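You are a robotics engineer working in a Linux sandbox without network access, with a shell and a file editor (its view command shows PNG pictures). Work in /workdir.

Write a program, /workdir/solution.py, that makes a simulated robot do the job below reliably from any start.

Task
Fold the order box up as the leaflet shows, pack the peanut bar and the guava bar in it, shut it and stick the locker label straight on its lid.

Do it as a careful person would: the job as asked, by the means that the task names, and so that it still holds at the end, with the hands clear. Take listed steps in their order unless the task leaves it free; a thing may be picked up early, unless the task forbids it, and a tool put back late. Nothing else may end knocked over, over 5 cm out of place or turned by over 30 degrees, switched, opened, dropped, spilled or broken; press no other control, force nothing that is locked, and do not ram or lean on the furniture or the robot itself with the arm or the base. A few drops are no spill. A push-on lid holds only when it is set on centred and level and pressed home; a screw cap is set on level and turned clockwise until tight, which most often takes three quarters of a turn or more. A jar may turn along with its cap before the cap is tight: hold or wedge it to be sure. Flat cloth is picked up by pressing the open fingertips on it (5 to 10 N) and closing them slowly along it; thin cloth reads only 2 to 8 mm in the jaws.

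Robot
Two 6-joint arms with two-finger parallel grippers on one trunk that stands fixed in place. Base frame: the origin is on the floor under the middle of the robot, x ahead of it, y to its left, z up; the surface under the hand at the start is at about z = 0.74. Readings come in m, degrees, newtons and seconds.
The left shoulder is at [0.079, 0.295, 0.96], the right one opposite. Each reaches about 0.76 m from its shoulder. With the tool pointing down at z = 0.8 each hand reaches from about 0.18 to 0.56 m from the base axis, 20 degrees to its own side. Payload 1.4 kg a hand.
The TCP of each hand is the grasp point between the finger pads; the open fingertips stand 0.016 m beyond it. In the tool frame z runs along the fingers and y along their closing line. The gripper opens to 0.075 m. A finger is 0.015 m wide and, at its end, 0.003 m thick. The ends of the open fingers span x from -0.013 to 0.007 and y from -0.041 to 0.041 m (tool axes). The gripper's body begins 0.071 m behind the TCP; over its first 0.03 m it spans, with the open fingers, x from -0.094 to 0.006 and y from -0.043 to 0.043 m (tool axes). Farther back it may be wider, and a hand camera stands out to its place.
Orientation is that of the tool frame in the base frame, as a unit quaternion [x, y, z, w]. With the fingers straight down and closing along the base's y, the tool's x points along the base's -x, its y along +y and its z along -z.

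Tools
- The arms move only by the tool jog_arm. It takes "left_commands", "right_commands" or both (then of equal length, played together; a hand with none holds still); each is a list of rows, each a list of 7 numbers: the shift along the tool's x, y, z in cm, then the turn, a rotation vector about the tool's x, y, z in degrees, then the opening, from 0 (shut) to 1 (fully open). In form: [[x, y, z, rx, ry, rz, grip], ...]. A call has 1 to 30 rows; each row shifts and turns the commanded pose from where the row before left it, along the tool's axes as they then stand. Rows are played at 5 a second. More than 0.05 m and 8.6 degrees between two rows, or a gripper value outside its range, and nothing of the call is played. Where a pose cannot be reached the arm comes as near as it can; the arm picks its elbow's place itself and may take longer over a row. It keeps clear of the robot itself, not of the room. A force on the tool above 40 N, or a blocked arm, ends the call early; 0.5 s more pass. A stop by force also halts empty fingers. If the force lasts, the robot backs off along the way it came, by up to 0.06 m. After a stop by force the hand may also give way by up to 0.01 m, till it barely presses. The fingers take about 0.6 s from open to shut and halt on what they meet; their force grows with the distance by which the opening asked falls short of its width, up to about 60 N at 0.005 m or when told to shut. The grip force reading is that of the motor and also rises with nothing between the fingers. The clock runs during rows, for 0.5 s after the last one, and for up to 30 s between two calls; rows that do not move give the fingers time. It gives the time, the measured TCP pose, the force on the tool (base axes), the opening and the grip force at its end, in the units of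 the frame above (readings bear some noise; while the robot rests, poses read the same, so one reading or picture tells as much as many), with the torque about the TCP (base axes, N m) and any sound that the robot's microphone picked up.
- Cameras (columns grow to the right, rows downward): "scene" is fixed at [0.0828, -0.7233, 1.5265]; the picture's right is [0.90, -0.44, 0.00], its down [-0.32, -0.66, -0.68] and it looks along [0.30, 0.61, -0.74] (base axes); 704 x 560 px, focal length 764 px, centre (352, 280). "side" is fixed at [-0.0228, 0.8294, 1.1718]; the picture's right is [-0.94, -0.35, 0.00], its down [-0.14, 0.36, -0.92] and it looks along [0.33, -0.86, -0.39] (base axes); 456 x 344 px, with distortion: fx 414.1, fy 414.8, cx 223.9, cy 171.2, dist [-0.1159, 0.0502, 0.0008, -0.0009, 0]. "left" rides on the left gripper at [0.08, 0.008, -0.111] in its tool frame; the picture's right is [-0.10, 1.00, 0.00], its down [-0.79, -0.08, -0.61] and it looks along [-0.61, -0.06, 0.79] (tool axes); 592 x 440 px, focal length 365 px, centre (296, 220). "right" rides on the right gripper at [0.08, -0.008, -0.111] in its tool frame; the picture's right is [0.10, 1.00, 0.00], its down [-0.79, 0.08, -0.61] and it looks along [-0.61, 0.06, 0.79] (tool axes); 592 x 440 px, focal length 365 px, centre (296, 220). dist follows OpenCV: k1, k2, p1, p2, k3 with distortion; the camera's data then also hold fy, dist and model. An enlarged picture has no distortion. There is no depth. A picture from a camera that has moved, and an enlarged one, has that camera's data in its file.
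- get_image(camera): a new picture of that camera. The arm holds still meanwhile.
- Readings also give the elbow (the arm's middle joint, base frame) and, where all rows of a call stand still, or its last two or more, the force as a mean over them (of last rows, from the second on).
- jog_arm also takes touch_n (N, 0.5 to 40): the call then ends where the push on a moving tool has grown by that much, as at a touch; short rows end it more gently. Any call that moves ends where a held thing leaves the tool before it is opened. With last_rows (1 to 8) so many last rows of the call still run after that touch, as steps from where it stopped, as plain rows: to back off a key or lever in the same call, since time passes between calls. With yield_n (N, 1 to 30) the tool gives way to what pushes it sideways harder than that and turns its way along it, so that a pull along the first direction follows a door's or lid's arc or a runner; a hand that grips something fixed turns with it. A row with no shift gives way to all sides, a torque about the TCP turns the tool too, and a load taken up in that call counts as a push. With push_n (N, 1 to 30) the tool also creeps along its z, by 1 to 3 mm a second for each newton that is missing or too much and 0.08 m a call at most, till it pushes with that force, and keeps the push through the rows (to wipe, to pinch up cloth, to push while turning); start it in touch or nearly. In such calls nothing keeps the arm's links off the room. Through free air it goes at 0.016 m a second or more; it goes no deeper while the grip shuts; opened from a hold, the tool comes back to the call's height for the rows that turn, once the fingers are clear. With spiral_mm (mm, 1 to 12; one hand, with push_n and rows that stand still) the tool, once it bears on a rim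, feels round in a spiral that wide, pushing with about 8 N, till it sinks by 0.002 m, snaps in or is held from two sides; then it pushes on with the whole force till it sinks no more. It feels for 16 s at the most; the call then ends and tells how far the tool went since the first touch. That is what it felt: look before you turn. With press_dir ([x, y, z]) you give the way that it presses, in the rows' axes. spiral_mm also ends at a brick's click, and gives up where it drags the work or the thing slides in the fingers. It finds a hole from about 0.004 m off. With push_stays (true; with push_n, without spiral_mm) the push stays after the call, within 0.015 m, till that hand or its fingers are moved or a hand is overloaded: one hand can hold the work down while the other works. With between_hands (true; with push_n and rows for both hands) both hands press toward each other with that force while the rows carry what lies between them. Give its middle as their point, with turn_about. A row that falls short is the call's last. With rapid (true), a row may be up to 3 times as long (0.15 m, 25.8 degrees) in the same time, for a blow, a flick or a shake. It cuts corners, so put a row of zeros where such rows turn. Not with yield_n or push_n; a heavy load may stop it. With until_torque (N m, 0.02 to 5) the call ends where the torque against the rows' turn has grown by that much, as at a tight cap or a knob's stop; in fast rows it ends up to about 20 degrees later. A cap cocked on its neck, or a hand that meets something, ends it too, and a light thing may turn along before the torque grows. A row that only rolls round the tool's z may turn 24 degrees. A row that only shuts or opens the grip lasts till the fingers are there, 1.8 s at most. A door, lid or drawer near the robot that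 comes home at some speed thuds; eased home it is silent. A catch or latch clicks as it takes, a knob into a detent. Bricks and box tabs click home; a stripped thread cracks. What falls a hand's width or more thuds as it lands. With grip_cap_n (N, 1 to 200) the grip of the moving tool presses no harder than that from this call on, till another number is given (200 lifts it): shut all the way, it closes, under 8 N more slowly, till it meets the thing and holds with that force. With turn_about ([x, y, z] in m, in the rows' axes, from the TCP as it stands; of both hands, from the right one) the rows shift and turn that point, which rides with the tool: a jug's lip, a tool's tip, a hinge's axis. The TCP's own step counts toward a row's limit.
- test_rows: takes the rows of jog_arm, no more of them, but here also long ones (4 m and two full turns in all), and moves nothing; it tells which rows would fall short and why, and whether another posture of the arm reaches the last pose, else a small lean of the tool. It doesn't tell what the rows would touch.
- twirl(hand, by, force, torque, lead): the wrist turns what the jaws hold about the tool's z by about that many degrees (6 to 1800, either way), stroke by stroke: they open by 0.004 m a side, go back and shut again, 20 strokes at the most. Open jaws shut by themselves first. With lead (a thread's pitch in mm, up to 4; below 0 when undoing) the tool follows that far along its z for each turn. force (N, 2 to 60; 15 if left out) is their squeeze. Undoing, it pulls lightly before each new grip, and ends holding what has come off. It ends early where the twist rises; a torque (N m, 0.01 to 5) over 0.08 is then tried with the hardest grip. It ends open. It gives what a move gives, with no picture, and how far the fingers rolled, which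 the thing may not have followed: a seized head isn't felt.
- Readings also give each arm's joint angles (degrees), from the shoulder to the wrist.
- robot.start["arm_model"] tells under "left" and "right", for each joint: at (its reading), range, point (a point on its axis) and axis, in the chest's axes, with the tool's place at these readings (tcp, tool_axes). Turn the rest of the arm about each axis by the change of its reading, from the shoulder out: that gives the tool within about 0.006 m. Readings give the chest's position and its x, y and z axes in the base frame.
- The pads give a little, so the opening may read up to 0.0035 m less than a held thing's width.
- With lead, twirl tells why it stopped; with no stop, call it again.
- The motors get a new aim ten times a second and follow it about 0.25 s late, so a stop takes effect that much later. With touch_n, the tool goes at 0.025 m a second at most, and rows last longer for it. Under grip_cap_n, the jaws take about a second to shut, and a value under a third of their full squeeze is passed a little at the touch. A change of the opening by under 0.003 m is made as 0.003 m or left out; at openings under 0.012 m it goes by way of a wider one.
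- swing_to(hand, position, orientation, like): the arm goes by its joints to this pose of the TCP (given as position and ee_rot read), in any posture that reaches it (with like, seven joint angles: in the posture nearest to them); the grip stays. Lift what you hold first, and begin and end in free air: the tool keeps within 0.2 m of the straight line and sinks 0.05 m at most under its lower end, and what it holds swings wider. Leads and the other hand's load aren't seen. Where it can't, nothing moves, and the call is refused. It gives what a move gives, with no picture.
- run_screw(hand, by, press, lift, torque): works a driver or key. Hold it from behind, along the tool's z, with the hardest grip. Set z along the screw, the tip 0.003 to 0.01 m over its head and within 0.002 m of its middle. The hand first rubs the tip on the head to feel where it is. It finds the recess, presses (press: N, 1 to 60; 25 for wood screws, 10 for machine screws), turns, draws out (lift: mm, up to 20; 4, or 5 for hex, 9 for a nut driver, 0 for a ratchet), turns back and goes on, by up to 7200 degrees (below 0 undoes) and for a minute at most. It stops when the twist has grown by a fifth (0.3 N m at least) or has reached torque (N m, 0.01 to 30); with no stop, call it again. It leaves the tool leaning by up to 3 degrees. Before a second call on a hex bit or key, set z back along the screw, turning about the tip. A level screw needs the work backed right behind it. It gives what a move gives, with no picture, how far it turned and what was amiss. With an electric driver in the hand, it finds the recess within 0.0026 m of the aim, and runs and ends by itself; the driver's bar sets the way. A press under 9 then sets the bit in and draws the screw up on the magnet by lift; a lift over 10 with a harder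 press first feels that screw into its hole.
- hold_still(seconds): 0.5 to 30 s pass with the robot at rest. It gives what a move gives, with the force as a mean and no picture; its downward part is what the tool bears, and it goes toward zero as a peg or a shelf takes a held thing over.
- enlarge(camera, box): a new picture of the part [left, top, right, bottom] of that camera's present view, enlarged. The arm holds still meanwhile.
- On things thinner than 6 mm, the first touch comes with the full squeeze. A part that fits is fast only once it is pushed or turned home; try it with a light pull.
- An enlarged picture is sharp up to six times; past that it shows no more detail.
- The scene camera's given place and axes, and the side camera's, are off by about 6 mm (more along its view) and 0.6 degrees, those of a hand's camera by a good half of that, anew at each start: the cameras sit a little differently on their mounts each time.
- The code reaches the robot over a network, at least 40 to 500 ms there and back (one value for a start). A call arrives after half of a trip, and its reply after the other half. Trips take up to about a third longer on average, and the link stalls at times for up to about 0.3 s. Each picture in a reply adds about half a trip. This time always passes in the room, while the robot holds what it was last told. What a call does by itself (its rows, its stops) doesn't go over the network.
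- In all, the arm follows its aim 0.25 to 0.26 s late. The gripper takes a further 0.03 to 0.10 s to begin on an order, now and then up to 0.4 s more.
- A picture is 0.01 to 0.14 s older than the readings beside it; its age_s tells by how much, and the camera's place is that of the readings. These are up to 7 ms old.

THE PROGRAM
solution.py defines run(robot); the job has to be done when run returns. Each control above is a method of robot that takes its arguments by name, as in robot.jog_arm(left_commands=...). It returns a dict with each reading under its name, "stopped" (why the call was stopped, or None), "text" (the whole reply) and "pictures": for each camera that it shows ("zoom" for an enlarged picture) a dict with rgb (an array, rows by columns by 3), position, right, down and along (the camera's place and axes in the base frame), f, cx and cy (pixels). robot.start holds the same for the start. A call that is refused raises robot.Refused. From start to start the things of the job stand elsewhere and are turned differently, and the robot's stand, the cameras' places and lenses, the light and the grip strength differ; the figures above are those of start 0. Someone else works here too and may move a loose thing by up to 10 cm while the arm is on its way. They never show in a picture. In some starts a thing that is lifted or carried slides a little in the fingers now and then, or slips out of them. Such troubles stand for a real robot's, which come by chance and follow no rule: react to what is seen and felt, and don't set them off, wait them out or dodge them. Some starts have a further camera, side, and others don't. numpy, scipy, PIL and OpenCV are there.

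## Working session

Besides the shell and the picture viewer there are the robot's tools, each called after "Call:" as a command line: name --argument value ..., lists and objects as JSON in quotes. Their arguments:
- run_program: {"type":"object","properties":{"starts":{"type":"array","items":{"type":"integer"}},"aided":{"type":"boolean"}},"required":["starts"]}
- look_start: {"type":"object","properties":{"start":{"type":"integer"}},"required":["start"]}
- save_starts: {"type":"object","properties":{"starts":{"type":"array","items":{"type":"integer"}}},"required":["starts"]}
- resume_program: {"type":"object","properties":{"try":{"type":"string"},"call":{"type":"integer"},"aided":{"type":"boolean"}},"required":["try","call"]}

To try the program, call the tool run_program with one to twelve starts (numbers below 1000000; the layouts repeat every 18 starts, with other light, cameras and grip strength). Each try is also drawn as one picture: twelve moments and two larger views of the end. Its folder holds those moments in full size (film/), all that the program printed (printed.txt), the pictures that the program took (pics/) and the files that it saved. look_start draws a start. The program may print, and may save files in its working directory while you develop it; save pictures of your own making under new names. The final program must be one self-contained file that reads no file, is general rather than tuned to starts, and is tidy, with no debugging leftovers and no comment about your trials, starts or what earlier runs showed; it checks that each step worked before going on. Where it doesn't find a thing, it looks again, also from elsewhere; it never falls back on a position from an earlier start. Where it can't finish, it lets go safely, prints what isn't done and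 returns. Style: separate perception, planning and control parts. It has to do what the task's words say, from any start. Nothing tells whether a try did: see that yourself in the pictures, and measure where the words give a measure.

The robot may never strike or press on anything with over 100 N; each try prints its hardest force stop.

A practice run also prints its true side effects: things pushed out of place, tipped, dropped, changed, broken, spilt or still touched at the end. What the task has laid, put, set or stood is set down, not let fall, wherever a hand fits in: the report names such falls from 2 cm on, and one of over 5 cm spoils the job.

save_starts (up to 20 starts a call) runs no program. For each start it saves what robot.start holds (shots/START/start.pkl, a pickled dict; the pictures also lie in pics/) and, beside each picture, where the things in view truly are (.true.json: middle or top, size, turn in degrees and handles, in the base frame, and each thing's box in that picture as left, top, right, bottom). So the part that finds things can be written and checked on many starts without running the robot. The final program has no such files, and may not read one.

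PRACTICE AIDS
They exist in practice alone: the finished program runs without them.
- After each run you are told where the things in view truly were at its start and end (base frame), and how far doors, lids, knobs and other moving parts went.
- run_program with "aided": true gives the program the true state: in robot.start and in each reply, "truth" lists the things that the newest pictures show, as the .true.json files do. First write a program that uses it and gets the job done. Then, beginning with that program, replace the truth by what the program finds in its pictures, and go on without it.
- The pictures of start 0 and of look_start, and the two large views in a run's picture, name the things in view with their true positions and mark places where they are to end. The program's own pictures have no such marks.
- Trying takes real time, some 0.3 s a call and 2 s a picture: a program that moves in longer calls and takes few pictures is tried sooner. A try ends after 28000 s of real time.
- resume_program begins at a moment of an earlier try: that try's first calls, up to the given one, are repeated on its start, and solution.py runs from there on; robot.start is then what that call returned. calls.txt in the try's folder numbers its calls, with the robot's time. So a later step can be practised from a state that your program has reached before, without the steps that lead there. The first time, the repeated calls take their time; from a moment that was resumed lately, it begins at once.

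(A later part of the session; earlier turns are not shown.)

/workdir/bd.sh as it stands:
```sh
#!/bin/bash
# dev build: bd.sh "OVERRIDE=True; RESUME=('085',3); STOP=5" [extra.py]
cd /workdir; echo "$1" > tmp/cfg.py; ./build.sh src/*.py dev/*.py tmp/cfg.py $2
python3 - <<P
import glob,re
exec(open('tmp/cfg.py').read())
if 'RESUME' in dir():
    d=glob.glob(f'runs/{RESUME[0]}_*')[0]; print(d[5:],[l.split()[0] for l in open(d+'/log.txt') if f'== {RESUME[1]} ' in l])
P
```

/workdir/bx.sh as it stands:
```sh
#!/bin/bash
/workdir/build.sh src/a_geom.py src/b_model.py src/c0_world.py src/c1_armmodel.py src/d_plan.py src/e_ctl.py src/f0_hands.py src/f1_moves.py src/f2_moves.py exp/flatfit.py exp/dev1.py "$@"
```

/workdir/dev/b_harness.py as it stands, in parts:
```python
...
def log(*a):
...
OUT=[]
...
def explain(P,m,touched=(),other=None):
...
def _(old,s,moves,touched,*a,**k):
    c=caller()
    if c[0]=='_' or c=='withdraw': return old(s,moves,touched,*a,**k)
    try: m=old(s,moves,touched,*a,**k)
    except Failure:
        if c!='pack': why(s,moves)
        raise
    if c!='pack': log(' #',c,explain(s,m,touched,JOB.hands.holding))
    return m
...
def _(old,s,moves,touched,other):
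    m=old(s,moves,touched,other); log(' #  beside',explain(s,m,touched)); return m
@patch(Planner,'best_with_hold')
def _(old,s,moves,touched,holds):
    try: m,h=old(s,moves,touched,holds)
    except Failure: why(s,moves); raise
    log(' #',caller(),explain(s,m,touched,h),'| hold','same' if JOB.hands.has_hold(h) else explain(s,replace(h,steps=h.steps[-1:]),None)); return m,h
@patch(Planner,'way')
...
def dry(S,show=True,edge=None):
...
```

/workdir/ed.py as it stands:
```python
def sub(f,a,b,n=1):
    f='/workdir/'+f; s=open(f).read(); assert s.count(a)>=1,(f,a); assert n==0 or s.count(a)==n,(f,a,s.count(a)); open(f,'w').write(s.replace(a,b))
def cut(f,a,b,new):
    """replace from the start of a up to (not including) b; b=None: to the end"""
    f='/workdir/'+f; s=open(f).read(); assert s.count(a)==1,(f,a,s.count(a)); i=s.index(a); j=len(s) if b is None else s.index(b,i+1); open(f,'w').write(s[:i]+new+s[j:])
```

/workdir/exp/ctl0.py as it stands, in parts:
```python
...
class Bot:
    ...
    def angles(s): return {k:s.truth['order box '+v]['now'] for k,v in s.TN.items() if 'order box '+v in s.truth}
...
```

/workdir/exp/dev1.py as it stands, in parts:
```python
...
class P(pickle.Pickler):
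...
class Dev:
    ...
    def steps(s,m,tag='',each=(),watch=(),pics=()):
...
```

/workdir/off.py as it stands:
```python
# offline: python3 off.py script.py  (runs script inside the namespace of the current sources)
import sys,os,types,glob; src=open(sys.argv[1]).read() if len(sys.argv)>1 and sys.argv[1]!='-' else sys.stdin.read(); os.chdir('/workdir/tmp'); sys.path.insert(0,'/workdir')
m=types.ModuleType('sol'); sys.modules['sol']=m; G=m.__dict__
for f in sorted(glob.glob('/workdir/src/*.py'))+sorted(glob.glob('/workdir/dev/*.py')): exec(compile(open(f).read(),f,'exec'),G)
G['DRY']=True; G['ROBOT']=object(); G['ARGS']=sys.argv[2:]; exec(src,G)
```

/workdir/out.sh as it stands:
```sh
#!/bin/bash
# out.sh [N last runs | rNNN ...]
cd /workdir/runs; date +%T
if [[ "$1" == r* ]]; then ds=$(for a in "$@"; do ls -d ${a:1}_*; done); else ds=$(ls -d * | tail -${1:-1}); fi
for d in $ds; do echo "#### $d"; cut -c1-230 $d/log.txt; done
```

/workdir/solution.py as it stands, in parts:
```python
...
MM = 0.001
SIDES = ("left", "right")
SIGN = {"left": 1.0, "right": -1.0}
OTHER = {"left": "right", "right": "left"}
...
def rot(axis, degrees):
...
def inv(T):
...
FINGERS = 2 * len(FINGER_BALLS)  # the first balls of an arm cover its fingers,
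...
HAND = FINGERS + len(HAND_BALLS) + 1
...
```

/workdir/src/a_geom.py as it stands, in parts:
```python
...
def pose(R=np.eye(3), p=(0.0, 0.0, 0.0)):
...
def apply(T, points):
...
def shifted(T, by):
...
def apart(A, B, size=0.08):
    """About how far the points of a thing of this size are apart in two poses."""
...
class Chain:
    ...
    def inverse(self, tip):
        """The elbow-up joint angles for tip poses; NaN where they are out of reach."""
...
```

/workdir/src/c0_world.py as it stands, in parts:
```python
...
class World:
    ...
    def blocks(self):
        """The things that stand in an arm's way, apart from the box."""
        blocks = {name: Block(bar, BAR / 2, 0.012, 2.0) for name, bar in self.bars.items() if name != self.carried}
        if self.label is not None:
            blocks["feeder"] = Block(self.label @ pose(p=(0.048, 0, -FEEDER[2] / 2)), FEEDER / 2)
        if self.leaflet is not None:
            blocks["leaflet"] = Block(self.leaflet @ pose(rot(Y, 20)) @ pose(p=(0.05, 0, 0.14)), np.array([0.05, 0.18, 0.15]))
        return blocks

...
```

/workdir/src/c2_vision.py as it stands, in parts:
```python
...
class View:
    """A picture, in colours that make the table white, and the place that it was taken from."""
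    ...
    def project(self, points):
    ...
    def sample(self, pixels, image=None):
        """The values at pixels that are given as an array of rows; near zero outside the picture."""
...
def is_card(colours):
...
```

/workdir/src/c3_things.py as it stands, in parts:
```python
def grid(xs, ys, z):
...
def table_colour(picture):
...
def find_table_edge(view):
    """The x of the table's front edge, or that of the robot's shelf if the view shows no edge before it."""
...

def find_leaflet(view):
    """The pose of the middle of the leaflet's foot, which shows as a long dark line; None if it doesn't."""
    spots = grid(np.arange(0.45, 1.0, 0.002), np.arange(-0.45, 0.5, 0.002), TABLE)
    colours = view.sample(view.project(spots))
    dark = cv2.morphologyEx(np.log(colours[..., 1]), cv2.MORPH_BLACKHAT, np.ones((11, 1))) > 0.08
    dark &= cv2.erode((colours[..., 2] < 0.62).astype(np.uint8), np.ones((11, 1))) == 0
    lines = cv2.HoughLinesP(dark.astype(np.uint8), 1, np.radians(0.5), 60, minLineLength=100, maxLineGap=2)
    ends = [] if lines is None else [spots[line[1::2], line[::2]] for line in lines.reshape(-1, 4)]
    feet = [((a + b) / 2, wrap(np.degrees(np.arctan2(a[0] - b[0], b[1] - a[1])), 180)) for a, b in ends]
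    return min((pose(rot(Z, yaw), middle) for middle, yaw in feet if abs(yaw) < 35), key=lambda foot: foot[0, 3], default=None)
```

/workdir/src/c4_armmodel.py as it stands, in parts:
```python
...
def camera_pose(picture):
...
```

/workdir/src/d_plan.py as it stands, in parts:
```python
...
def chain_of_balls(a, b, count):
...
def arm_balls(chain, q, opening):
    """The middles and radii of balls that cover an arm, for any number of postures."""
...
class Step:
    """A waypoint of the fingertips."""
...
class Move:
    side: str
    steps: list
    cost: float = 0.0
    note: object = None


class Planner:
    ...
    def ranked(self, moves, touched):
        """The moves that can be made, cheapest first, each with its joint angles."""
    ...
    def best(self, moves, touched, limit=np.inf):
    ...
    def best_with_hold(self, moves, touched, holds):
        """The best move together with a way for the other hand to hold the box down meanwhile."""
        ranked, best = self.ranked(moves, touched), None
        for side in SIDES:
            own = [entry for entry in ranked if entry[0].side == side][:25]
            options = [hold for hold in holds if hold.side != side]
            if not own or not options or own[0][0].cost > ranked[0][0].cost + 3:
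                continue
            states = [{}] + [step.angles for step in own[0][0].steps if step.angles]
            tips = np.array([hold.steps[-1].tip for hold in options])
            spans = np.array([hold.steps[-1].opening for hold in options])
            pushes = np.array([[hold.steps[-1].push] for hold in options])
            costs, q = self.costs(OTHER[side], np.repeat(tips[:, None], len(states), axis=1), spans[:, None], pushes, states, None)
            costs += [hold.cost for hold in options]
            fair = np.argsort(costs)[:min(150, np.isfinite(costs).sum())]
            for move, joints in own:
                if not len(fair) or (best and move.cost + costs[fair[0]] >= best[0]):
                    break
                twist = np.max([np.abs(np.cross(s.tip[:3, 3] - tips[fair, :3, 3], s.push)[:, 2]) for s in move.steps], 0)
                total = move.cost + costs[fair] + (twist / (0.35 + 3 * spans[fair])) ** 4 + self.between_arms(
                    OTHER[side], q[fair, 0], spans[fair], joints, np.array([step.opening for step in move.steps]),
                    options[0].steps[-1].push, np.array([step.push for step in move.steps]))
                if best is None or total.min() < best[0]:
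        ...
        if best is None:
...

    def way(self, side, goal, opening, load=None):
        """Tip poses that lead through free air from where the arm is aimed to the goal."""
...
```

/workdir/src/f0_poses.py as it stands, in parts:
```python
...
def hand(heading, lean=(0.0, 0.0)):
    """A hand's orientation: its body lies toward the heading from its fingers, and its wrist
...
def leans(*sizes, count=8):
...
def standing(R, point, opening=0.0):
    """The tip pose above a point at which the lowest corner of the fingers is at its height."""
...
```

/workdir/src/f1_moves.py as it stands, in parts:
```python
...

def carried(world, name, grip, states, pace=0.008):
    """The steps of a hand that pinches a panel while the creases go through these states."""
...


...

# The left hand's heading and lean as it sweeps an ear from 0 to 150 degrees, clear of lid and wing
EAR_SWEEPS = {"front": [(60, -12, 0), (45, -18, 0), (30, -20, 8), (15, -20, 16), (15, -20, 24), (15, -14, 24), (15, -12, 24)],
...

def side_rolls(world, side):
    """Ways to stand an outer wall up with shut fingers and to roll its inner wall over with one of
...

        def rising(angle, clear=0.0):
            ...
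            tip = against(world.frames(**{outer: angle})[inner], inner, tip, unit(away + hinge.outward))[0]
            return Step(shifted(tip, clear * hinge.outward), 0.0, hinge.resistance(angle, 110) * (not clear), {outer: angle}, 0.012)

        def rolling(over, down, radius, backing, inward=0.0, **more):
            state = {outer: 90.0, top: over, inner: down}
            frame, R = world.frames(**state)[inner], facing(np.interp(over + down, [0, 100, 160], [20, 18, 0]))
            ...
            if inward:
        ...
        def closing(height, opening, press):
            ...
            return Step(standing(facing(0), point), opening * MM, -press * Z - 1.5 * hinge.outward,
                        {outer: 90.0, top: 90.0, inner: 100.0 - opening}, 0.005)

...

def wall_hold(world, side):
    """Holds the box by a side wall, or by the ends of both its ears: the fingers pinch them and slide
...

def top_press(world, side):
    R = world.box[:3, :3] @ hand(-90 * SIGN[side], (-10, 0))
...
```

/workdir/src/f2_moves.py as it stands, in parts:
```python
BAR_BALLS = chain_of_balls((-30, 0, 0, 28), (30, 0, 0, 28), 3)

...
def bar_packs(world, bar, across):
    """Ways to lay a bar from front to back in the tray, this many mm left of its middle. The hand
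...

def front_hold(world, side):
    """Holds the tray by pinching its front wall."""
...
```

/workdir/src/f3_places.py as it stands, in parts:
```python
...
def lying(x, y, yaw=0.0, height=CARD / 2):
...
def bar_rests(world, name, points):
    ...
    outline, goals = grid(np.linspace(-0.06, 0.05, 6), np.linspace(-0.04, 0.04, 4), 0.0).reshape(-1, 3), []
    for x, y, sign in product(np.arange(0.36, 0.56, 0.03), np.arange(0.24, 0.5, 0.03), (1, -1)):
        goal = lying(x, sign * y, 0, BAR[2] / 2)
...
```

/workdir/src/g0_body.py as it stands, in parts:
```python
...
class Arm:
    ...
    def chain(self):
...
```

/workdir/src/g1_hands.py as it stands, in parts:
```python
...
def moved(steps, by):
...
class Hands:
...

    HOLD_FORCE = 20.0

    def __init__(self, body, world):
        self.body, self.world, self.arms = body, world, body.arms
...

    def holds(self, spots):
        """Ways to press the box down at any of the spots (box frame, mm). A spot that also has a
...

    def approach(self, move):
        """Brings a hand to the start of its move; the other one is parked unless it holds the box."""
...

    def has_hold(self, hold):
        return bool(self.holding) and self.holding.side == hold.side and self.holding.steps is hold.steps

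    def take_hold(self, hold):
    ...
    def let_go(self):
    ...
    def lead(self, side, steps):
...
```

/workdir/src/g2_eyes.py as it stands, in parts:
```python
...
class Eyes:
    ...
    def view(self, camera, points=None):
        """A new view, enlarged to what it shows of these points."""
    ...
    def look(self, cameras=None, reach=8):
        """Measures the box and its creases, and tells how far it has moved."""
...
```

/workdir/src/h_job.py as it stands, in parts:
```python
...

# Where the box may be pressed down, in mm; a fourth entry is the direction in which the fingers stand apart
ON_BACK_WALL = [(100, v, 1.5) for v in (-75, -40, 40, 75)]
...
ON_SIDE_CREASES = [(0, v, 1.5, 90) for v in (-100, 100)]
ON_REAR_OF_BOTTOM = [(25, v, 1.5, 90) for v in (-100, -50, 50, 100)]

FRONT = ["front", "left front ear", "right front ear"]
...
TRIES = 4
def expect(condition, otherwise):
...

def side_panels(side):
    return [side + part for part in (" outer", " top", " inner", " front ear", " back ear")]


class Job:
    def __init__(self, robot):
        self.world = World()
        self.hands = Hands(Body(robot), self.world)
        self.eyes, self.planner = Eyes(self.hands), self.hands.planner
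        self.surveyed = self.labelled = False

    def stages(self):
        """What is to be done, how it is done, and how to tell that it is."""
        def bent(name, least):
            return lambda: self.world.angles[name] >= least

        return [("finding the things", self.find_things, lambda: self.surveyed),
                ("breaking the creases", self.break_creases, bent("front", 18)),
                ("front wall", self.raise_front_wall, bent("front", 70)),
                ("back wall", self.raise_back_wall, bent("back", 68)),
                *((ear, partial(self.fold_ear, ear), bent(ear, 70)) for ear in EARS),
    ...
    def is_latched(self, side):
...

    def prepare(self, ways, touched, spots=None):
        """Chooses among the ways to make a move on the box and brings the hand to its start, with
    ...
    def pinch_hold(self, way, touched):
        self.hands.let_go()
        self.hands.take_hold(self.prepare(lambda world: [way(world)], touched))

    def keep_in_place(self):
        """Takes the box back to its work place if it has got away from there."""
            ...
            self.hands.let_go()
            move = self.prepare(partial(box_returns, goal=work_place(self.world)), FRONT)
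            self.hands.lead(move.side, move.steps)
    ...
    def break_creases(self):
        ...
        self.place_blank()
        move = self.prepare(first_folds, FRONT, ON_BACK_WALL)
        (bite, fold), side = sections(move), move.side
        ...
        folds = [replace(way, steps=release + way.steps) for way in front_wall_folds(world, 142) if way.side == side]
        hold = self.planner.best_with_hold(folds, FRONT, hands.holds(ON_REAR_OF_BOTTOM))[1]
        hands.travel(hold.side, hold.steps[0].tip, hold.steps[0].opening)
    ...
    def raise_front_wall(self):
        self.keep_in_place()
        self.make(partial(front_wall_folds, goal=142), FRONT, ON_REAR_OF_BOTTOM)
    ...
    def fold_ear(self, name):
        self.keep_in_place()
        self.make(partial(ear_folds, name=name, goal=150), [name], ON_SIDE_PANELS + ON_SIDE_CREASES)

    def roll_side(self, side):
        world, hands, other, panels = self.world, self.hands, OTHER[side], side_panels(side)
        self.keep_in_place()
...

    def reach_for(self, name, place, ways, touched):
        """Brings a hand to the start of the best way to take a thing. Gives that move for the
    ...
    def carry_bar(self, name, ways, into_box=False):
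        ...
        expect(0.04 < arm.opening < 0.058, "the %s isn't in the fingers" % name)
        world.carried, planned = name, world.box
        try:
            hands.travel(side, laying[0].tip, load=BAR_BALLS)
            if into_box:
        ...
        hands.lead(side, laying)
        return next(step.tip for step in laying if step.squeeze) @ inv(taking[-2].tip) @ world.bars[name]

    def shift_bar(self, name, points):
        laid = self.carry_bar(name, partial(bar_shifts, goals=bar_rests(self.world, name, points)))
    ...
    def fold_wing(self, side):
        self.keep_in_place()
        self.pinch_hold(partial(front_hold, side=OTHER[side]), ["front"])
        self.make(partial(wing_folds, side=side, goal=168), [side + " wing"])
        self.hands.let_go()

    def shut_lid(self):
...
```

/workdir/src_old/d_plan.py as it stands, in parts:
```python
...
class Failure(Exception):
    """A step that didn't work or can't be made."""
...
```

View /workdir/tmp/m.png

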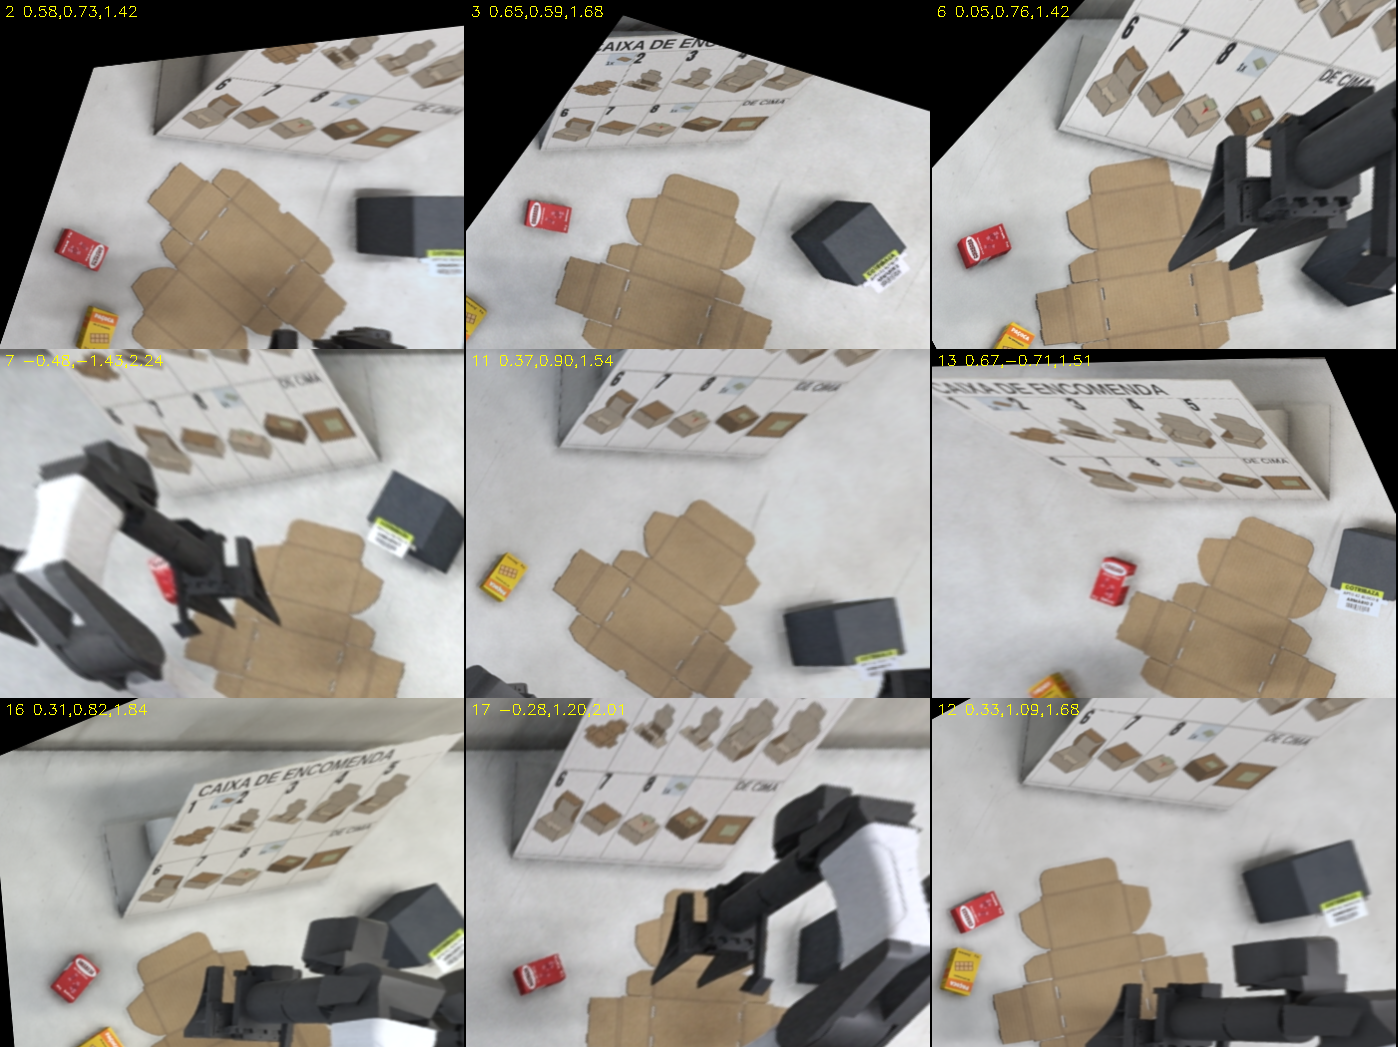

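```bash
cd /workdir && python3 - <<'E'
from ed import *
cut('src/c3_things.py','def find_leaflet',None,'''def find_leaflet(view):
    """The pose of the middle of the leaflet's foot, the nearest long dark line on the table; None if there is none."""
    spots, feet = grid(np.arange(-0.2, 0.25, 0.002), np.arange(-0.44, 0.44, 0.002), 0.0), []
    for yaw in np.arange(-30, 30, 1.0):
        frame = pose(rot(Z, yaw), (0.7, 0.05, TABLE))
        colours = cv2.blur(view.sample(view.project(apply(frame, spots))), (9, 1))
        shade = np.log(colours[..., 1])
        dark = (np.minimum(shade[:-10], shade[10:]) - shade[6:-4] > 0.025) & (colours[6:-4, :, 1] > 0.01)
        share = cv2.blur((dark & ~is_card(colours[6:-4])).astype(np.float32), (191, 1), borderType=cv2.BORDER_CONSTANT)
        feet += [(row.max(), frame @ pose(p=spots[i + 6, int(np.median(np.flatnonzero(row > row.max() - 0.01)))]))
                 for i, row in enumerate(share) if row.max() > 0.65]
    nearest = min((foot[0, 3] for _, foot in feet), default=0)
    return max((entry for entry in feet if entry[1][0, 3] < nearest + 0.03), key=lambda entry: entry[0], default=(0, None))[1]
''')
sub('src/c0_world.py','np.array([0.05, 0.18, 0.15])','np.array([0.05, 0.23, 0.15])')
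E
python3 off.py <<'E'
L={}
for S in range(18):
    st=pickle.load(open(f'/workdir/shots/{S}/start.pkl','rb')); vs=[View(p,camera_pose(p),table_colour(p)) for p in (st['pictures'][k] for k in ('scene','side','left','right'))]
    t0=time.time(); e=[find_table_edge(v) for v in vs]; l=[find_leaflet(v) for v in vs]
    print(S,[None if x is None else bstr(x) for x in l],'%.1f'%(time.time()-t0))
    L[S]=(e[0],next((x for x in l if x is not None),None))
pickle.dump(L,open('lay.pkl','wb'))
E
```

```text
0 ['659,-111,1.0', '686,-133,3.0', '901,342,1.0', '804,-48,0.0'] 1.1
1 ['610,219,-14.0', '639,261,-12.0', '611,305,-8.0', None] 1.0
2 ['702,-35,-7.0', '734,34,-9.0', '915,295,-3.0', '692,-93,-12.0'] 1.0
3 ['711,107,3.0', '704,140,1.0', None, '762,-185,1.0'] 0.9
4 ['711,3,16.0', '724,38,16.0', None, '695,-49,22.0'] 0.9
5 ['658,149,9.0', '683,193,9.0', '621,228,11.0', '858,51,1.0'] 0.9
6 ['688,45,-14.0', '658,40,-14.0', None, None] 0.9
7 ['739,-58,11.0', '759,-16,9.0', '745,-32,9.0', '914,-144,0.0'] 0.9
8 ['594,50,10.0', '587,24,10.0', '886,322,-2.0', '658,-10,10.0'] 0.9
9 ['625,-76,-9.0', '626,-69,-12.0', '892,256,0.0', '587,-27,-6.0'] 0.9
10 ['702,1,-10.0', None, None, '676,-4,-14.0'] 0.9
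11 ['789,99,-3.0', '802,81,-3.0', None, '757,-211,1.0'] 0.9
12 ['800,99,-8.0', '802,114,-8.0', '806,302,0.0', '772,-175,-1.0'] 0.9
13 ['698,-98,0.0', '718,-140,0.0', '755,203,-1.0', '690,-192,-2.0'] 0.8
14 ['785,3,8.0', None, '830,194,0.0', None] 0.8
15 ['783,162,-9.0', '770,160,-7.0', '784,174,-8.0', '718,-198,0.0'] 0.9
16 ['599,37,12.0', '582,47,11.0', None, '612,-5,7.0'] 0.9
17 ['665,182,-3.0', '662,161,-2.0', '693,228,1.0', '846,-198,4.0'] 0.8
```

```bash
cd /workdir
time python3 off.py <<'E'
dry(4)
E
```

```text
== 1 breaking the creases
 # bar_shifts L ((0, 0), ([0.36, 0.36])) c0.5 
 # slide_blank L ((0, 185), 0, (0, 0)) c0.5 
 #  beside R ((0, -185), 0, (0, 0)) c0.6 
 # first_folds L (70, 1) c5.0 bottom:-2@14 ARM:13@25 | hold R (100, 40, 1.5) c0.4 
 # break_creases L (-90, (-12, 25), 40) c0.5  | hold R (25, -50, 1.5, 90) c0.0 
== 2 front wall
 # front_wall_folds L (-90, (-12, 25), 40) c0.4  | hold same
== 3 back wall
 # back_wall_folds R (0, 15) c2.6  | hold L (10, 190, 1.5, 0) c0.3 
== 4 left front ear
 # ear_folds L (15, 0) c0.7  | hold R (0, -100, 1.5, 90) c0.2 
== 5 left back ear
 # ear_folds L (0, 0) c1.6 lfe:-4@7 | hold R (10, -190, 1.5, 0) c0.0 
== 6 right front ear
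 # ear_folds R (0, 0) c1.2  | hold L (10, 190, 1.5, 0) c0.0 
== 7 right back ear
 # ear_folds R (0, 0) c1.4 rfe:-4@7 | hold same
== 8 left side wall
 # side_lifts L (-1, 0) c0.8  | hold R (-10, -30.0, 1.5, 90) c0.2 
 # <lambda> R None c7.8 lid:0@6 tuck:1@6 rw:0@6 OWN:14@6
 # side_rolls L (-1, 24, -10) c2.2 tuck:2@15 ARM:4@12
 # <lambda> L None c0.0 
== 9 right side wall
 # side_lifts R (1, 0) c1.3 rw:5@16 | hold L (-10, 88.0, 59.6) c0.2 
 # side_rolls R (1, 24, -10) c1.5  | hold L (-10, 88.0, 59.6) c0.2 
 # <lambda> R None c0.0 
== 10 packing the peanut bar
 # bar_packs L (-30, 0) c2.1 rt:4@11 ri:3@11
   WAY left 26.7 carry_bar
== 11 packing the guava bar
 # bar_shifts L ((0, 0), ([0.36, 0.36])) c0.3 
  why -6 left (-30, 0) step 0 16,-6,62,6,-8,14 own 0 2
  why -20 left (-36, 0) step 0 18,-11,70,-3,-11,15 own 0 -11
  FAIL no arm reaches there ['pack', 'carry_bar', 'reach_for', 'best', 'ranked']
 # bar_shifts L ((0, 0), ([0.36, 0.36])) c0.3 
  why -6 left (-30, 0) step 0 16,-6,62,6,-8,14 own 0 2
  why -20 left (-36, 0) step 0 18,-11,70,-3,-11,15 own 0 -11
  FAIL no arm reaches there ['pack', 'carry_bar', 'reach_for', 'best', 'ranked']
 # bar_shifts L ((0, 0), ([0.36, 0.36])) c0.3 
  why -6 left (-30, 0) step 0 16,-6,62,6,-8,14 own 0 2
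  why -20 left (-36, 0) step 0 18,-11,70,-3,-11,15 own 0 -11
  FAIL no arm reaches there ['pack', 'carry_bar', 'reach_for', 'best', 'ranked']
 # bar_shifts L ((0, 0), ([0.36, 0.36])) c0.3 
  why -6 left (-30, 0) step 0 16,-6,62,6,-8,14 own 0 2
  why -20 left (-36, 0) step 0 18,-11,70,-3,-11,15 own 0 -11
  FAIL no arm reaches there ['pack', 'carry_bar', 'reach_for', 'best', 'ranked']
EXC no arm reaches there
t=641 calls 197
real	0m9.328s
user	0m11.495s
sys	0m0.794s
```

```bash
cd /workdir && python3 off.py <<'E'
STOP=8
dry(4,False); j=JOB; w=j.world; P=j.planner; print(bstr(w.box))
w.angles.update({'left outer':23,'front':88,'back':91})
h=wall_hold(w,'right'); a=P.arms['right']; hb=arm_balls(a.chain,a.chain.inverse(h.steps[-1].tip),0.)
for m,q in P.ranked(side_rolls(w,'left'),side_panels('left')):
    b=arm_balls(P.arms['left'].chain,q,np.array([s.opening for s in m.steps]))
    d=np.linalg.norm(b[0][:,:,None]-hb[0],axis=-1)-b[1][:,None]-hb[1]; i=np.unravel_index(d.argmin(),d.shape); print(explain(P,m,side_panels('left'),h),int(d.min()*1e3),[int(x) for x in i],FINGERS,HAND)
w.angles.update({k+p:90 for k in SIDES for p in (' outer',' top',' inner')}); w.bars={}
for x in np.arange(.36,.62,.03):
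    o=[]
    for y in np.arange(-.45,.55,.06):
        try: o.append('%4.1f'%P.ranked(bar_packs(w,lying(x,y,0,.0085),32),())[0][0].cost)
        except Failure: o.append('   -')
    print('%.2f'%x,*o)
E
```

```text
355,35,0.0
L (-1, 24, -10) c2.2 tuck:2@15 ARM:4@12 4 [12, 51, 51] 30 50
L (-1, 24, 0) c9.7 tuck:-7@13 lw:-1@9 lid:-1@10 ARM:6@12 6 [12, 51, 51] 30 50
L (-1, 0, -10) c36.7 lw:-13@9 lid:-13@11 tuck:-28@12 36 [12, 53, 51] 30 50
L (-1, 12, -10) c38.0 tuck:-30@12 lid:-13@10 lw:-13@9 ARM:18@12 18 [12, 51, 51] 30 50
L (-1, 12, 0) c46.5 tuck:-35@12 lid:-16@11 lw:-16@14 25 [12, 51, 51] 30 50
L (-1, 0, 0) c58.9 lw:-23@9 tuck:-24@11 lid:-23@11 back:3@12 41 [12, 53, 51] 30 50
0.36    -    -    -    -    -    -    -    -    -    -    -    -    -    -    -    -  3.7
0.39  2.1  2.1  2.1  2.1  2.1  8.3 27.2 25.0  8.0 27.4 24.2 12.8  2.1  2.1  2.1  2.1  2.1
0.42  2.1  2.1  2.1  2.1  2.1 11.6 46.2 43.4 21.6 46.2 42.1 18.6  2.1  2.1  2.1  2.1  2.1
0.45  2.1  2.1  2.3  2.4  2.1 12.6 72.0 61.8 38.6 62.8 69.5 20.0  2.1  2.1  2.1  2.1  2.1
0.48  2.1  2.2  7.0  6.9  3.5 14.3 22.4 39.2 20.2 39.1 23.2 20.9  2.1  2.1  2.1  2.1  2.1
0.51  2.1  4.4 19.1 14.2 10.0  2.5 15.8 15.2 12.1 14.3 16.7  3.0  2.1  2.1  2.1  2.1  2.1
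0.54  2.1  9.3 30.5 30.5 22.1  7.1 13.1  9.3  8.9  9.5 13.4  2.1  2.1  2.1  2.1  2.1  2.1
0.57  2.2 15.1 30.5 30.5 30.4  9.4 24.4 13.8 13.1 17.7 27.1  2.1  2.1  2.1  2.1  2.1  2.1
0.60  3.5 21.0 30.5 30.4 21.3  4.5 15.9  8.3  8.0 11.3 16.3  2.1  2.1  2.1  2.1  2.1  2.1
```

```bash
cd /workdir && python3 - <<'E'
from ed import *
cut('src/g1_hands.py','    def holds(self, spots):','    def approach','')
sub('src/g1_hands.py','''    HOLD_FORCE = 20.0

''','')
sub('src/g1_hands.py','''    def has_hold(self, hold):''','''    def with_present(self, holds):
        """The holds, and the one that is already taken if it is like one of them."""
        is_alike = self.holding and any((hold.side, hold.note) == (self.holding.side, self.holding.note) for hold in holds)
        return holds + [replace(self.holding, cost=-0.3)] if is_alike else holds

    def has_hold(self, hold):''')
sub('src/d_plan.py','''    note: object = None
''','''    note: object = None
    pinches: list = None  # the panels between the fingers of a hand that holds the box
''')
sub('src/d_plan.py','pushes, states, None)','pushes, states, options[0].pinches)')
cut('src/f1_moves.py','def wall_hold','def top_press','''def side_panels(side):
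    return [side + part for part in (" outer", " top", " inner", " front ear", " back ear")]


def ear_holds(world, side):
    """Ways to hold the box by the ends of both ears on one side: the fingers pinch them and slide
    down to the bottom, which also draws the front and back walls upright."""
    moves = []
    for back, out in product((26, 29, 32), (0, 2, 4, 6)):
        def at(height, opening, press=0.0, **more):
            R, point = world.box[:3, :3] @ hand(0, (-back, SIGN[side] * out)), np.array([4, SIGN[side] * (89.5 - 0.4 * out), height])
            return Step(standing(R, apply(world.box, point * MM)), opening * MM, -press * Z, **more)

        steps = [at(78, 30), at(20, 30, exact=True), at(20, 8), at(20, 0, squeeze=5.0), at(12, 0, 5, pace=0.002),
                 at(1.5, 0, 8, pace=0.002), at(1.5, 0, 18, angles={"front": 88.0, "back": 91.0})]
        moves.append(Move(side, steps, (out / 3) ** 2, (back, out), side_panels(side)))
    return moves


''')
sub('src/f1_moves.py','''def carried(world''','''def press_holds(world, spots):
    """Ways to press the box down at any of the spots (box frame, mm). A spot that also has a
    direction is pressed with open fingers that stand apart that way."""
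    moves = []
    for spot in spots:
        if len(spot) == 3:
            opening, hands = 0.0, [hand(*way) for way in product(range(-150, 180, 30), leans(0, 20, 35))]
        else:
            opening, hands = 0.06, [world.box[:3, :3] @ rot(Z, spot[3] + turn) @ hand(0, (lean, 0))
                                    for turn, lean in product((90, -90), range(-40, 41, 10))]
        for R in hands:
            tip = standing(R, apply(world.box, np.array(spot[:3]) * MM), opening)
            steps = [Step(shifted(tip, 0.04 * Z), opening), Step(shifted(tip, 0.004 * Z), opening),
                     Step(tip, opening, pace=0.003), Step(tip, opening, -20 * Z)]
            moves += [Move(side, steps, 1.3 * (1 - R[2, 2] ** 2), spot) for side in SIDES]
    return moves


def carried(world''')
cut('src/f2_moves.py','def front_hold','# The left hand','''def front_holds(world, side):
    """Ways to hold the tray by pinching its front wall."""
    moves = []
    for out in (38, 30, 46):
        def at(height, opening, press=0.0, **more):
            R = world.box[:3, :3] @ hand(-SIGN[side] * 90, (0, SIGN[side] * out))
            return Step(pose(R, apply(world.box, np.array([-56.5, SIGN[side] * 38, height]) * MM)), opening * MM, -press * Z, **more)

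        steps = [at(85, 34), at(33, 34, exact=True), at(33, 0, squeeze=25.0), at(33, 0, 12)]
        moves.append(Move(side, steps, abs(out - 38) / 16, out, ["front"]))
    return moves


''')
sub('src/f2_moves.py','BAR_BALLS = chain_of_balls((-30, 0, 0, 28), (30, 0, 0, 28), 3)','BAR_BALLS = np.vstack([chain_of_balls((-34, y, 0, 10), (34, y, 0, 10), 4) for y in (-17, 17)])')
sub('src/f3_places.py','np.arange(0.36, 0.56, 0.03)','np.arange(0.41, 0.58, 0.03)')
f='src/h_job.py'
cut(f,'# Where the box may be','FRONT =','''ON_BACK_WALL = partial(press_holds, spots=[(100, v, 1.5) for v in (-75, -40, 40, 75)])
ON_BOTTOM = partial(press_holds, spots=[(25, v, 1.5, 90) for v in (-100, -50, 50, 100)])
ON_SIDE_PANELS = partial(press_holds, spots=[(10, -190, 1.5, 0), (10, 190, 1.5, 0)])
ON_SIDES = partial(press_holds, spots=[(10, -190, 1.5, 0), (10, 190, 1.5, 0), (0, -100, 1.5, 90), (0, 100, 1.5, 90)])

''')
cut(f,'def side_panels','class Job','')
cut(f,'    def prepare','    def keep_in_place','''    def prepare(self, ways, touched, holds=None):
        """Chooses among the ways to make a move on the box and those to hold it meanwhile, takes the hold
        and brings the other hand to its start. Gives the move for the box as it is seen from there."""
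        world, hands = self.world, self.hands

        def approached(move):
            hands.approach(move)
            self.eyes.look([*self.eyes.fixed, move.side])
            return apart(world.box, planned) < 0.01 and replace(move, steps=moved(move.steps, world.box @ inv(planned)))

        for _ in range(TRIES):
            planned = world.box
            if holds:
                move, hold = self.planner.best_with_hold(ways(world), touched, hands.with_present(holds(world)))
            else:
                move, hold = self.planner.best(ways(world), touched), None
            if not hands.has_hold(hold):
                hands.let_go()
                hold = hold and approached(hold)
                if hold:
                    hands.take_hold(hold)
                elif holds:
                    continue
            move = approached(move)
            if move:
                return move
            hands.let_go()
        raise Failure("the box doesn't stay where it is")

    def make(self, ways, touched, holds=None):
        move = self.prepare(ways, touched, holds)
        self.hands.lead(move.side, move.steps)
        self.eyes.look()

''')
sub('src/g1_hands.py','return bool(self.holding) and self.holding.side == hold.side','return bool(self.holding and hold) and self.holding.side == hold.side')
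sub(f,'''            self.hands.let_go()
            move = self.prepare(partial(box_returns''','''            move = self.prepare(partial(box_returns''')
sub(f,'first_folds, FRONT,','first_folds, FRONT + ["bottom"],')
sub(f,'hands.holds(ON_REAR_OF_BOTTOM)','ON_BOTTOM(world)')
sub(f,'ON_REAR_OF_BOTTOM','ON_BOTTOM')
sub(f,'ON_SIDE_PANELS + ON_SIDE_CREASES','ON_SIDES')
cut(f,'        world, hands, other, panels = self.world','    def reach_for','''        world, other, panels = self.world, OTHER[side], side_panels(side)
        self.keep_in_place()
        if self.is_latched(other):
            for_lift = for_roll = partial(press_holds, spots=[(-10, SIGN[other] * 88, 59.6)])
        else:
            for_lift = partial(press_holds, spots=[(-10, SIGN[other] * v, 1.5, way) for v, way in ((30, 0), (50, 0), (30, 90))])
            for_roll = partial(ear_holds, side=other)
        if world.angles[panels[0]] < 8:
            if world.angles["front"] < 77:
                self.make(partial(front_wall_folds, goal=96), FRONT, ON_SIDE_PANELS)
            if world.angles["back"] < 76:
                self.make(partial(back_wall_folds, goal=90), ["tuck"], ON_SIDE_PANELS)
            self.make(partial(side_lifts, side=side), panels[:3], for_lift)
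            expect(world.angles[panels[0]] >= 8, "the finger slipped off the side panel's edge")
        self.make(partial(side_rolls, side=side), panels, for_roll)
        expect(self.is_latched(side), "the tabs aren't in their slots")
        self.make(partial(top_presses, side=side), panels)

''')
cut('src/f1_moves.py','def top_press',None,'''def top_presses(world, side):
    """Ways to press on a side wall's top, so that its tabs go all the way into their slots."""
    moves = []
    for back in (10, 18):
        R = world.box[:3, :3] @ hand(-90 * SIGN[side], (-back, 0))
        tip = standing(R, apply(world.box, [-0.012, SIGN[side] * 0.087, 0.0596]))
        above, home = Step(shifted(tip, 0.025 * Z)), dict.fromkeys(side_panels(side), 90.0)
        steps = [above, Step(shifted(tip, 0.006 * Z), exact=True), Step(tip, pace=0.003), Step(tip, 0.0, -16 * Z, home, dwell=1.0)]
        moves.append(Move(side, steps + [Step(tip), above], back / 20, back))
    return moves
''')
sub(f,'''        self.pinch_hold(partial(front_hold, side=OTHER[side]), ["front"])
        self.make(partial(wing_folds, side=side, goal=168), [side + " wing"])
        self.hands.let_go()
''','''        self.make(partial(wing_folds, side=side, goal=168), [side + " wing"], partial(front_holds, side=OTHER[side]))
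''')
sub(f,'''        world.carried, planned = name, world.box
''','''        world.carried, planned, held = name, world.box, inv(taking[-2].tip) @ world.bars[name]
        load = np.column_stack([apply(held, BAR_BALLS[:, :3]), BAR_BALLS[:, 3]])
''')
sub(f,'load=BAR_BALLS','load=load',2)
sub(f,' @ inv(taking[-2].tip) @ world.bars[name]\n\n',' @ held\n\n')
sub(f,'''        self.hands.let_go()
        self.keep_in_place()''','''        self.keep_in_place()''')
E
time python3 off.py <<'E'
dry(4)
E
```

```text
== 1 breaking the creases
 # bar_shifts L ((0, 0), ([0.41, 0.36])) c0.5 
 # slide_blank L ((0, 185), 0, (0, 0)) c0.5 
 #  beside R ((0, -185), 0, (0, 0)) c0.6 
 # first_folds L (70, 1) c3.0 ARM:13@25 | hold R (100, 40, 1.5) c0.4 
 # break_creases L (-90, (-12, 25), 40) c0.5  | hold R (25, -50, 1.5, 90) c0.0 
== 2 front wall
 # front_wall_folds L (-90, (-12, 25), 40) c0.4  | hold same
== 3 back wall
 # back_wall_folds R (0, 15) c2.6  | hold L (10, 190, 1.5, 0) c0.3 
== 4 left front ear
 # ear_folds L (15, 0) c0.7  | hold R (0, -100, 1.5, 90) c0.2 
== 5 left back ear
 # ear_folds L (0, 0) c1.6 lfe:-4@7 | hold R (10, -190, 1.5, 0) c0.0 
== 6 right front ear
 # ear_folds R (0, 0) c1.2  | hold L (10, 190, 1.5, 0) c0.0 
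== 7 right back ear
 # ear_folds R (0, 0) c1.4 rfe:-4@7 | hold same
== 8 left side wall
 # side_lifts L (-1, 0) c0.8  | hold R (-10, -30.0, 1.5, 90) c0.2 
 # side_rolls L (-1, 24, 0) c4.4 ARM:13@12 | hold R (26, 2) c0.4 lid:0@0 tuck:1@0 rfe:-9@0 rbe:-7@0 rw:0@0 OWN:13@0
 # top_presses L 10 c0.5 ARM:-14@2
== 9 right side wall
 # side_lifts R (1, 0) c1.3 rw:5@16 | hold L (-10, 88.0, 59.6) c0.2 
 # side_rolls R (1, 24, -10) c1.5  | hold L (-10, 88.0, 59.6) c0.2 
 # top_presses R 10 c0.5 ARM:8@1
== 10 packing the peanut bar
 # bar_packs L (-30, 0) c2.2 rt:4@11 ri:3@11
== 11 packing the guava bar
 # bar_packs L (-30, 0) c2.2 lt:4@11 li:3@11
== 12 left wing
 # wing_folds L 0 c1.3  | hold R 38 c0.0 front:-2@0
== 13 right wing
 # wing_folds R 0 c3.5  | hold L 38 c0.0 front:-2@0
== 14 shutting the lid
 # tuck_folds L (-1, 15, 40) c1.3 ARM:-135@4 margin2
 # lid_shuts L 25 c1.4 front:0@8
== 15 label
 # label_takes R (40, -1, -15, 0) c0.2 
 #  beside L (-60, 12, 25) c0.1 
 # label_rubs L 0 c0.0 
t=806 calls 254
real	0m11.003s
user	0m13.722s
sys	0m0.719s
```

```bash
cd /workdir && python3 - <<'E'
from ed import *
sub('src/f1_moves.py','state = {outer: 90.0, top: over, inner: down}','state = {**UPRIGHT, outer: 90.0, top: over, inner: down}')
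sub('src/f1_moves.py','{outer: 90.0, top: 90.0, inner: 100.0 - opening}','{**UPRIGHT, outer: 90.0, top: 82.0, inner: 108.0 - opening}')
sub('src/f1_moves.py','(not clear), {outer: angle}','(not clear), {**UPRIGHT, outer: angle}')
sub('src/f1_moves.py','angles={"front": 88.0, "back": 91.0}','angles=UPRIGHT')
sub('src/f1_moves.py','def side_rolls','UPRIGHT = {"front": 88.0, "back": 91.0}\n\n\ndef side_rolls')
sub('src/d_plan.py','states = [{}] + [step','states = [options[0].steps[-1].angles] + [step')
sub('dev/b_harness.py','explain(s,m,touched,JOB.hands.holding)','explain(s,m,touched)')
sub('dev/b_harness.py','steps=h.steps[-1:]),None)','steps=h.steps[-1:]),h.pinches)')
E
cat > tmp/dryall.py <<'E'
for S in map(int,ARGS):
    try: dry(S,False)
    except Exception as e: OUT.append('EXC '+traceback.format_exc()[-400:])
    open(f'dry{S}.txt','w').write('\n'.join(OUT)); o=[]
    for l in OUT:
        c=re.search(r' c(\d+\.\d)',l)
        if (c and float(c[1])>4.5 or re.search('FAIL|WAY|why|EXC',l)) and l not in o: o.append(l)
    print(f'S{S} shifts',sum('bar_shifts' in l for l in OUT),'slides',sum('slide_blank L' in l for l in OUT),OUT[-1]+''.join('\n  '+l[:150] for l in o[:8]),flush=True)
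E
export OMP_NUM_THREADS=1 OPENBLAS_NUM_THREADS=1; (python3 off.py tmp/dryall.py 0 1 2 3 4 5 6 7 8 > tmp/d1.txt &  python3 off.py tmp/dryall.py 9 10 11 12 13 14 15 16 17 > tmp/d2.txt; wait); cat tmp/d1.txt tmp/d2.txt; ./bd.sh "OVERRIDE=True; TRIES=2"
```

```text
S0 shifts 2 slides 1 t=807 calls 258
   # side_rolls L (-1, 24, -10) c13.5 tuck:2@15 ARM:11@12 | hold R (26, 2) c0.4 lid:0@0 tuck:1@0 rw:0@0 OWN:13@0
S1 shifts 1 slides 1 t=818 calls 255
   # first_folds L (-30, 1) c10.1 shelf:10@13 ARM:10@25 OWN:8@13 | hold R (100, -75, 1.5) c0.4 
   # back_wall_folds L (-60, 15) c14.8 leaflet:-15@2 lw:5@2 | hold R (10, -190, 1.5, 0) c0.3 
   # ear_folds R (-15, 0) c5.4 feeder:2@0 rfe:-7@7 | hold same
   # side_rolls L (-1, 24, -10) c13.1 tuck:0@13 ARM:13@12 OWN:14@19 | hold R (26, 2) c0.4 lid:0@0 tuck:4@0 rw:0@0 OWN:14@0
   # side_lifts R (1, 15) c6.4 feeder:0@12 | hold L (-10, 88.0, 59.6) c0.2 
   # wing_folds R 0 c6.2 feeder:5@2 | hold L 46 c0.5 
S2 shifts 1 slides 4 t=146 calls 46
    why -35 right (-180, (-12, -25), -40) step 1 62,8,51,17,-24,149 own 3 -13
    why -35 right (-180, (-12, -25), 40) step 1 62,8,51,17,-24,149 own 3 -13
    FAIL no arm reaches there ['break_creases', 'best_with_hold', 'ranked']
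  EXC no arm reaches there
S3 shifts 1 slides 1 t=785 calls 247
   # ear_folds R (-15, 0) c5.5 feeder:2@1 rfe:-7@7 | hold same
   # side_rolls L (-1, 24, -10) c13.4 tuck:2@14 ARM:11@12 | hold R (26, 2) c0.4 lid:0@0 tuck:2@0 rw:0@0 OWN:13@0
   # wing_folds R 0 c4.7 feeder:12@1 | hold L 38 c0.0 
S4 shifts 1 slides 1 t=806 calls 254
   # side_rolls L (-1, 24, -10) c13.5 tuck:2@15 ARM:11@12 | hold R (26, 2) c0.4 lid:0@0 tuck:1@0 rw:0@0 OWN:13@0
S5 shifts 0 slides 1 t=796 calls 245
   # side_rolls L (-1, 24, -10) c13.4 tuck:2@14 ARM:11@12 | hold R (26, 2) c0.4 lid:0@0 tuck:2@0 rw:0@0 OWN:13@0
S6 shifts 1 slides 0 t=799 calls 251
   # side_rolls L (-1, 24, -10) c13.2 tuck:0@15 ARM:12@12 OWN:14@19 | hold R (26, 2) c0.4 lid:0@0 tuck:3@0 rw:0@0 OWN:14@0
   # side_lifts R (1, 15) c6.8 feeder:-1@12 | hold L (-10, 88.0, 59.6) c0.2 
     WAY left 6.8 stick_label
S7 shifts 2 slides 2 t=821 calls 262
   # side_rolls L (-1, 24, -10) c13.5 tuck:2@15 ARM:11@12 | hold R (26, 2) c0.4 lid:0@0 tuck:1@0 rw:0@0 OWN:13@0
S8 shifts 1 slides 1 t=827 calls 258
   # first_folds R (30, -1) c35.2 ARM:0@17 | hold L (100, 75, 1.5) c0.4 
   # break_creases R (90, (-12, -25), -40) c25.3 ARM:12@1 | hold L (25, 100, 1.5, 90) c0.0 
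   # back_wall_folds R (60, 15) c9.9 feeder:7@0 leaflet:0@2 rw:5@2 | hold L (10, 190, 1.5, 0) c0.3 
   # side_rolls L (-1, 24, -10) c13.5 tuck:2@15 ARM:11@12 | hold R (26, 2) c0.4 lid:0@0 tuck:1@0 rw:0@0 OWN:13@0
S9 shifts 1 slides 1 t=810 calls 253
   # side_rolls L (-1, 24, -10) c13.5 tuck:2@15 ARM:11@12 | hold R (26, 2) c0.4 lid:0@0 tuck:1@0 rw:0@0 OWN:13@0
S10 shifts 2 slides 1 t=828 calls 262
   # ear_folds R (-15, 0) c7.1 feeder:-2@2 rfe:-7@7 | hold same
   # side_rolls L (-1, 24, -10) c13.2 tuck:0@14 ARM:13@12 OWN:14@19 | hold R (26, 2) c0.4 lid:0@0 tuck:3@0 rw:0@0 OWN:14@0
   # side_lifts R (1, 15) c11.1 feeder:-11@12 | hold L (-10, 88.0, 59.6) c0.2 
   # side_rolls R (1, 24, -10) c5.2 feeder:0@1 | hold L (-10, 88.0, 59.6) c0.2 
   # wing_folds R 0 c6.7 feeder:4@1 | hold L 46 c0.5 
S11 shifts 0 slides 1 t=87 calls 23
    why -17 left (-180, (-12, -25), -40) step 1 -44,-11,70,11,19,-131 own 3 -6
    why -17 left (-180, (-12, -25), 40) step 1 -44,-11,70,11,19,-131 own 3 -6
    FAIL no arm reaches there ['break_creases', 'best_with_hold', 'ranked']
  EXC no arm reaches there
S12 shifts 1 slides 2 t=795 calls 257
   # ear_folds R (-15, 0) c5.5 feeder:2@1 rfe:-7@7 | hold same
   # side_rolls L (-1, 24, -10) c6.4 tuck:1@15 ARM:16@12 | hold R (32, 2) c0.4 OWN:8@0
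S13 shifts 2 slides 2 t=808 calls 259
   # side_rolls L (-1, 24, -10) c13.5 tuck:2@15 ARM:11@12 | hold R (26, 2) c0.4 lid:0@0 tuck:1@0 rw:0@0 OWN:13@0
S14 shifts 0 slides 2 t=771 calls 242
   # side_rolls L (-1, 24, -10) c7.8 tuck:2@14 ARM:13@12 | hold R (29, 2) c0.4 lid:5@0 rw:4@0 OWN:11@0
S15 shifts 2 slides 0 t=813 calls 261
   # break_creases L (-90, (-12, 25), -40) c26.4 ARM:0@8 | hold R (25, -100, 1.5, 90) c0.0 
   # side_rolls L (-1, 24, -10) c4.8 tuck:1@15 ARM:17@12 | hold R (32, 2) c0.4 OWN:13@0
S16 shifts 1 slides 2 t=827 calls 258
   # back_wall_folds R (60, 15) c8.9 feeder:5@0 leaflet:5@2 rw:5@2 | hold L (10, 190, 1.5, 0) c0.3 
   # side_rolls L (-1, 24, -10) c13.5 tuck:2@15 ARM:11@12 | hold R (26, 2) c0.4 lid:0@0 tuck:1@0 rw:0@0 OWN:13@0
S17 shifts 1 slides 0 t=505 calls 138
   # back_wall_folds R (120, 0) c5.3 rw:2@3 | hold L (10, 190, 1.5, 0) c0.3 
   # ear_folds R (-15, 0) c5.3 feeder:2@0 rfe:-7@7 | hold same
   # side_rolls L (-1, 24, -10) c10.7 tuck:-1@15 ARM:9@12 OWN:13@19 | hold R (29, 0) c0.0 lid:4@0 rw:4@0 OWN:9@0
   # side_lifts R (1, 15) c11.4 feeder:-12@12 | hold L (-10, 88.0, 59.6) c0.2 
    why -7 left ((15, -12), ([0.47, 0.27])) step 9 -8,71,-53,89,10,-9 own 2 0
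    why -7 left ((15, -12), ([0.41, 0.48])) step 9 18,54,-21,68,16,17 own 2 0
    FAIL no arm reaches there ['pack', 'shift_bar', 'carry_bar', 'reach_for', 'best', 'ranked']
  EXC no arm reaches there
```

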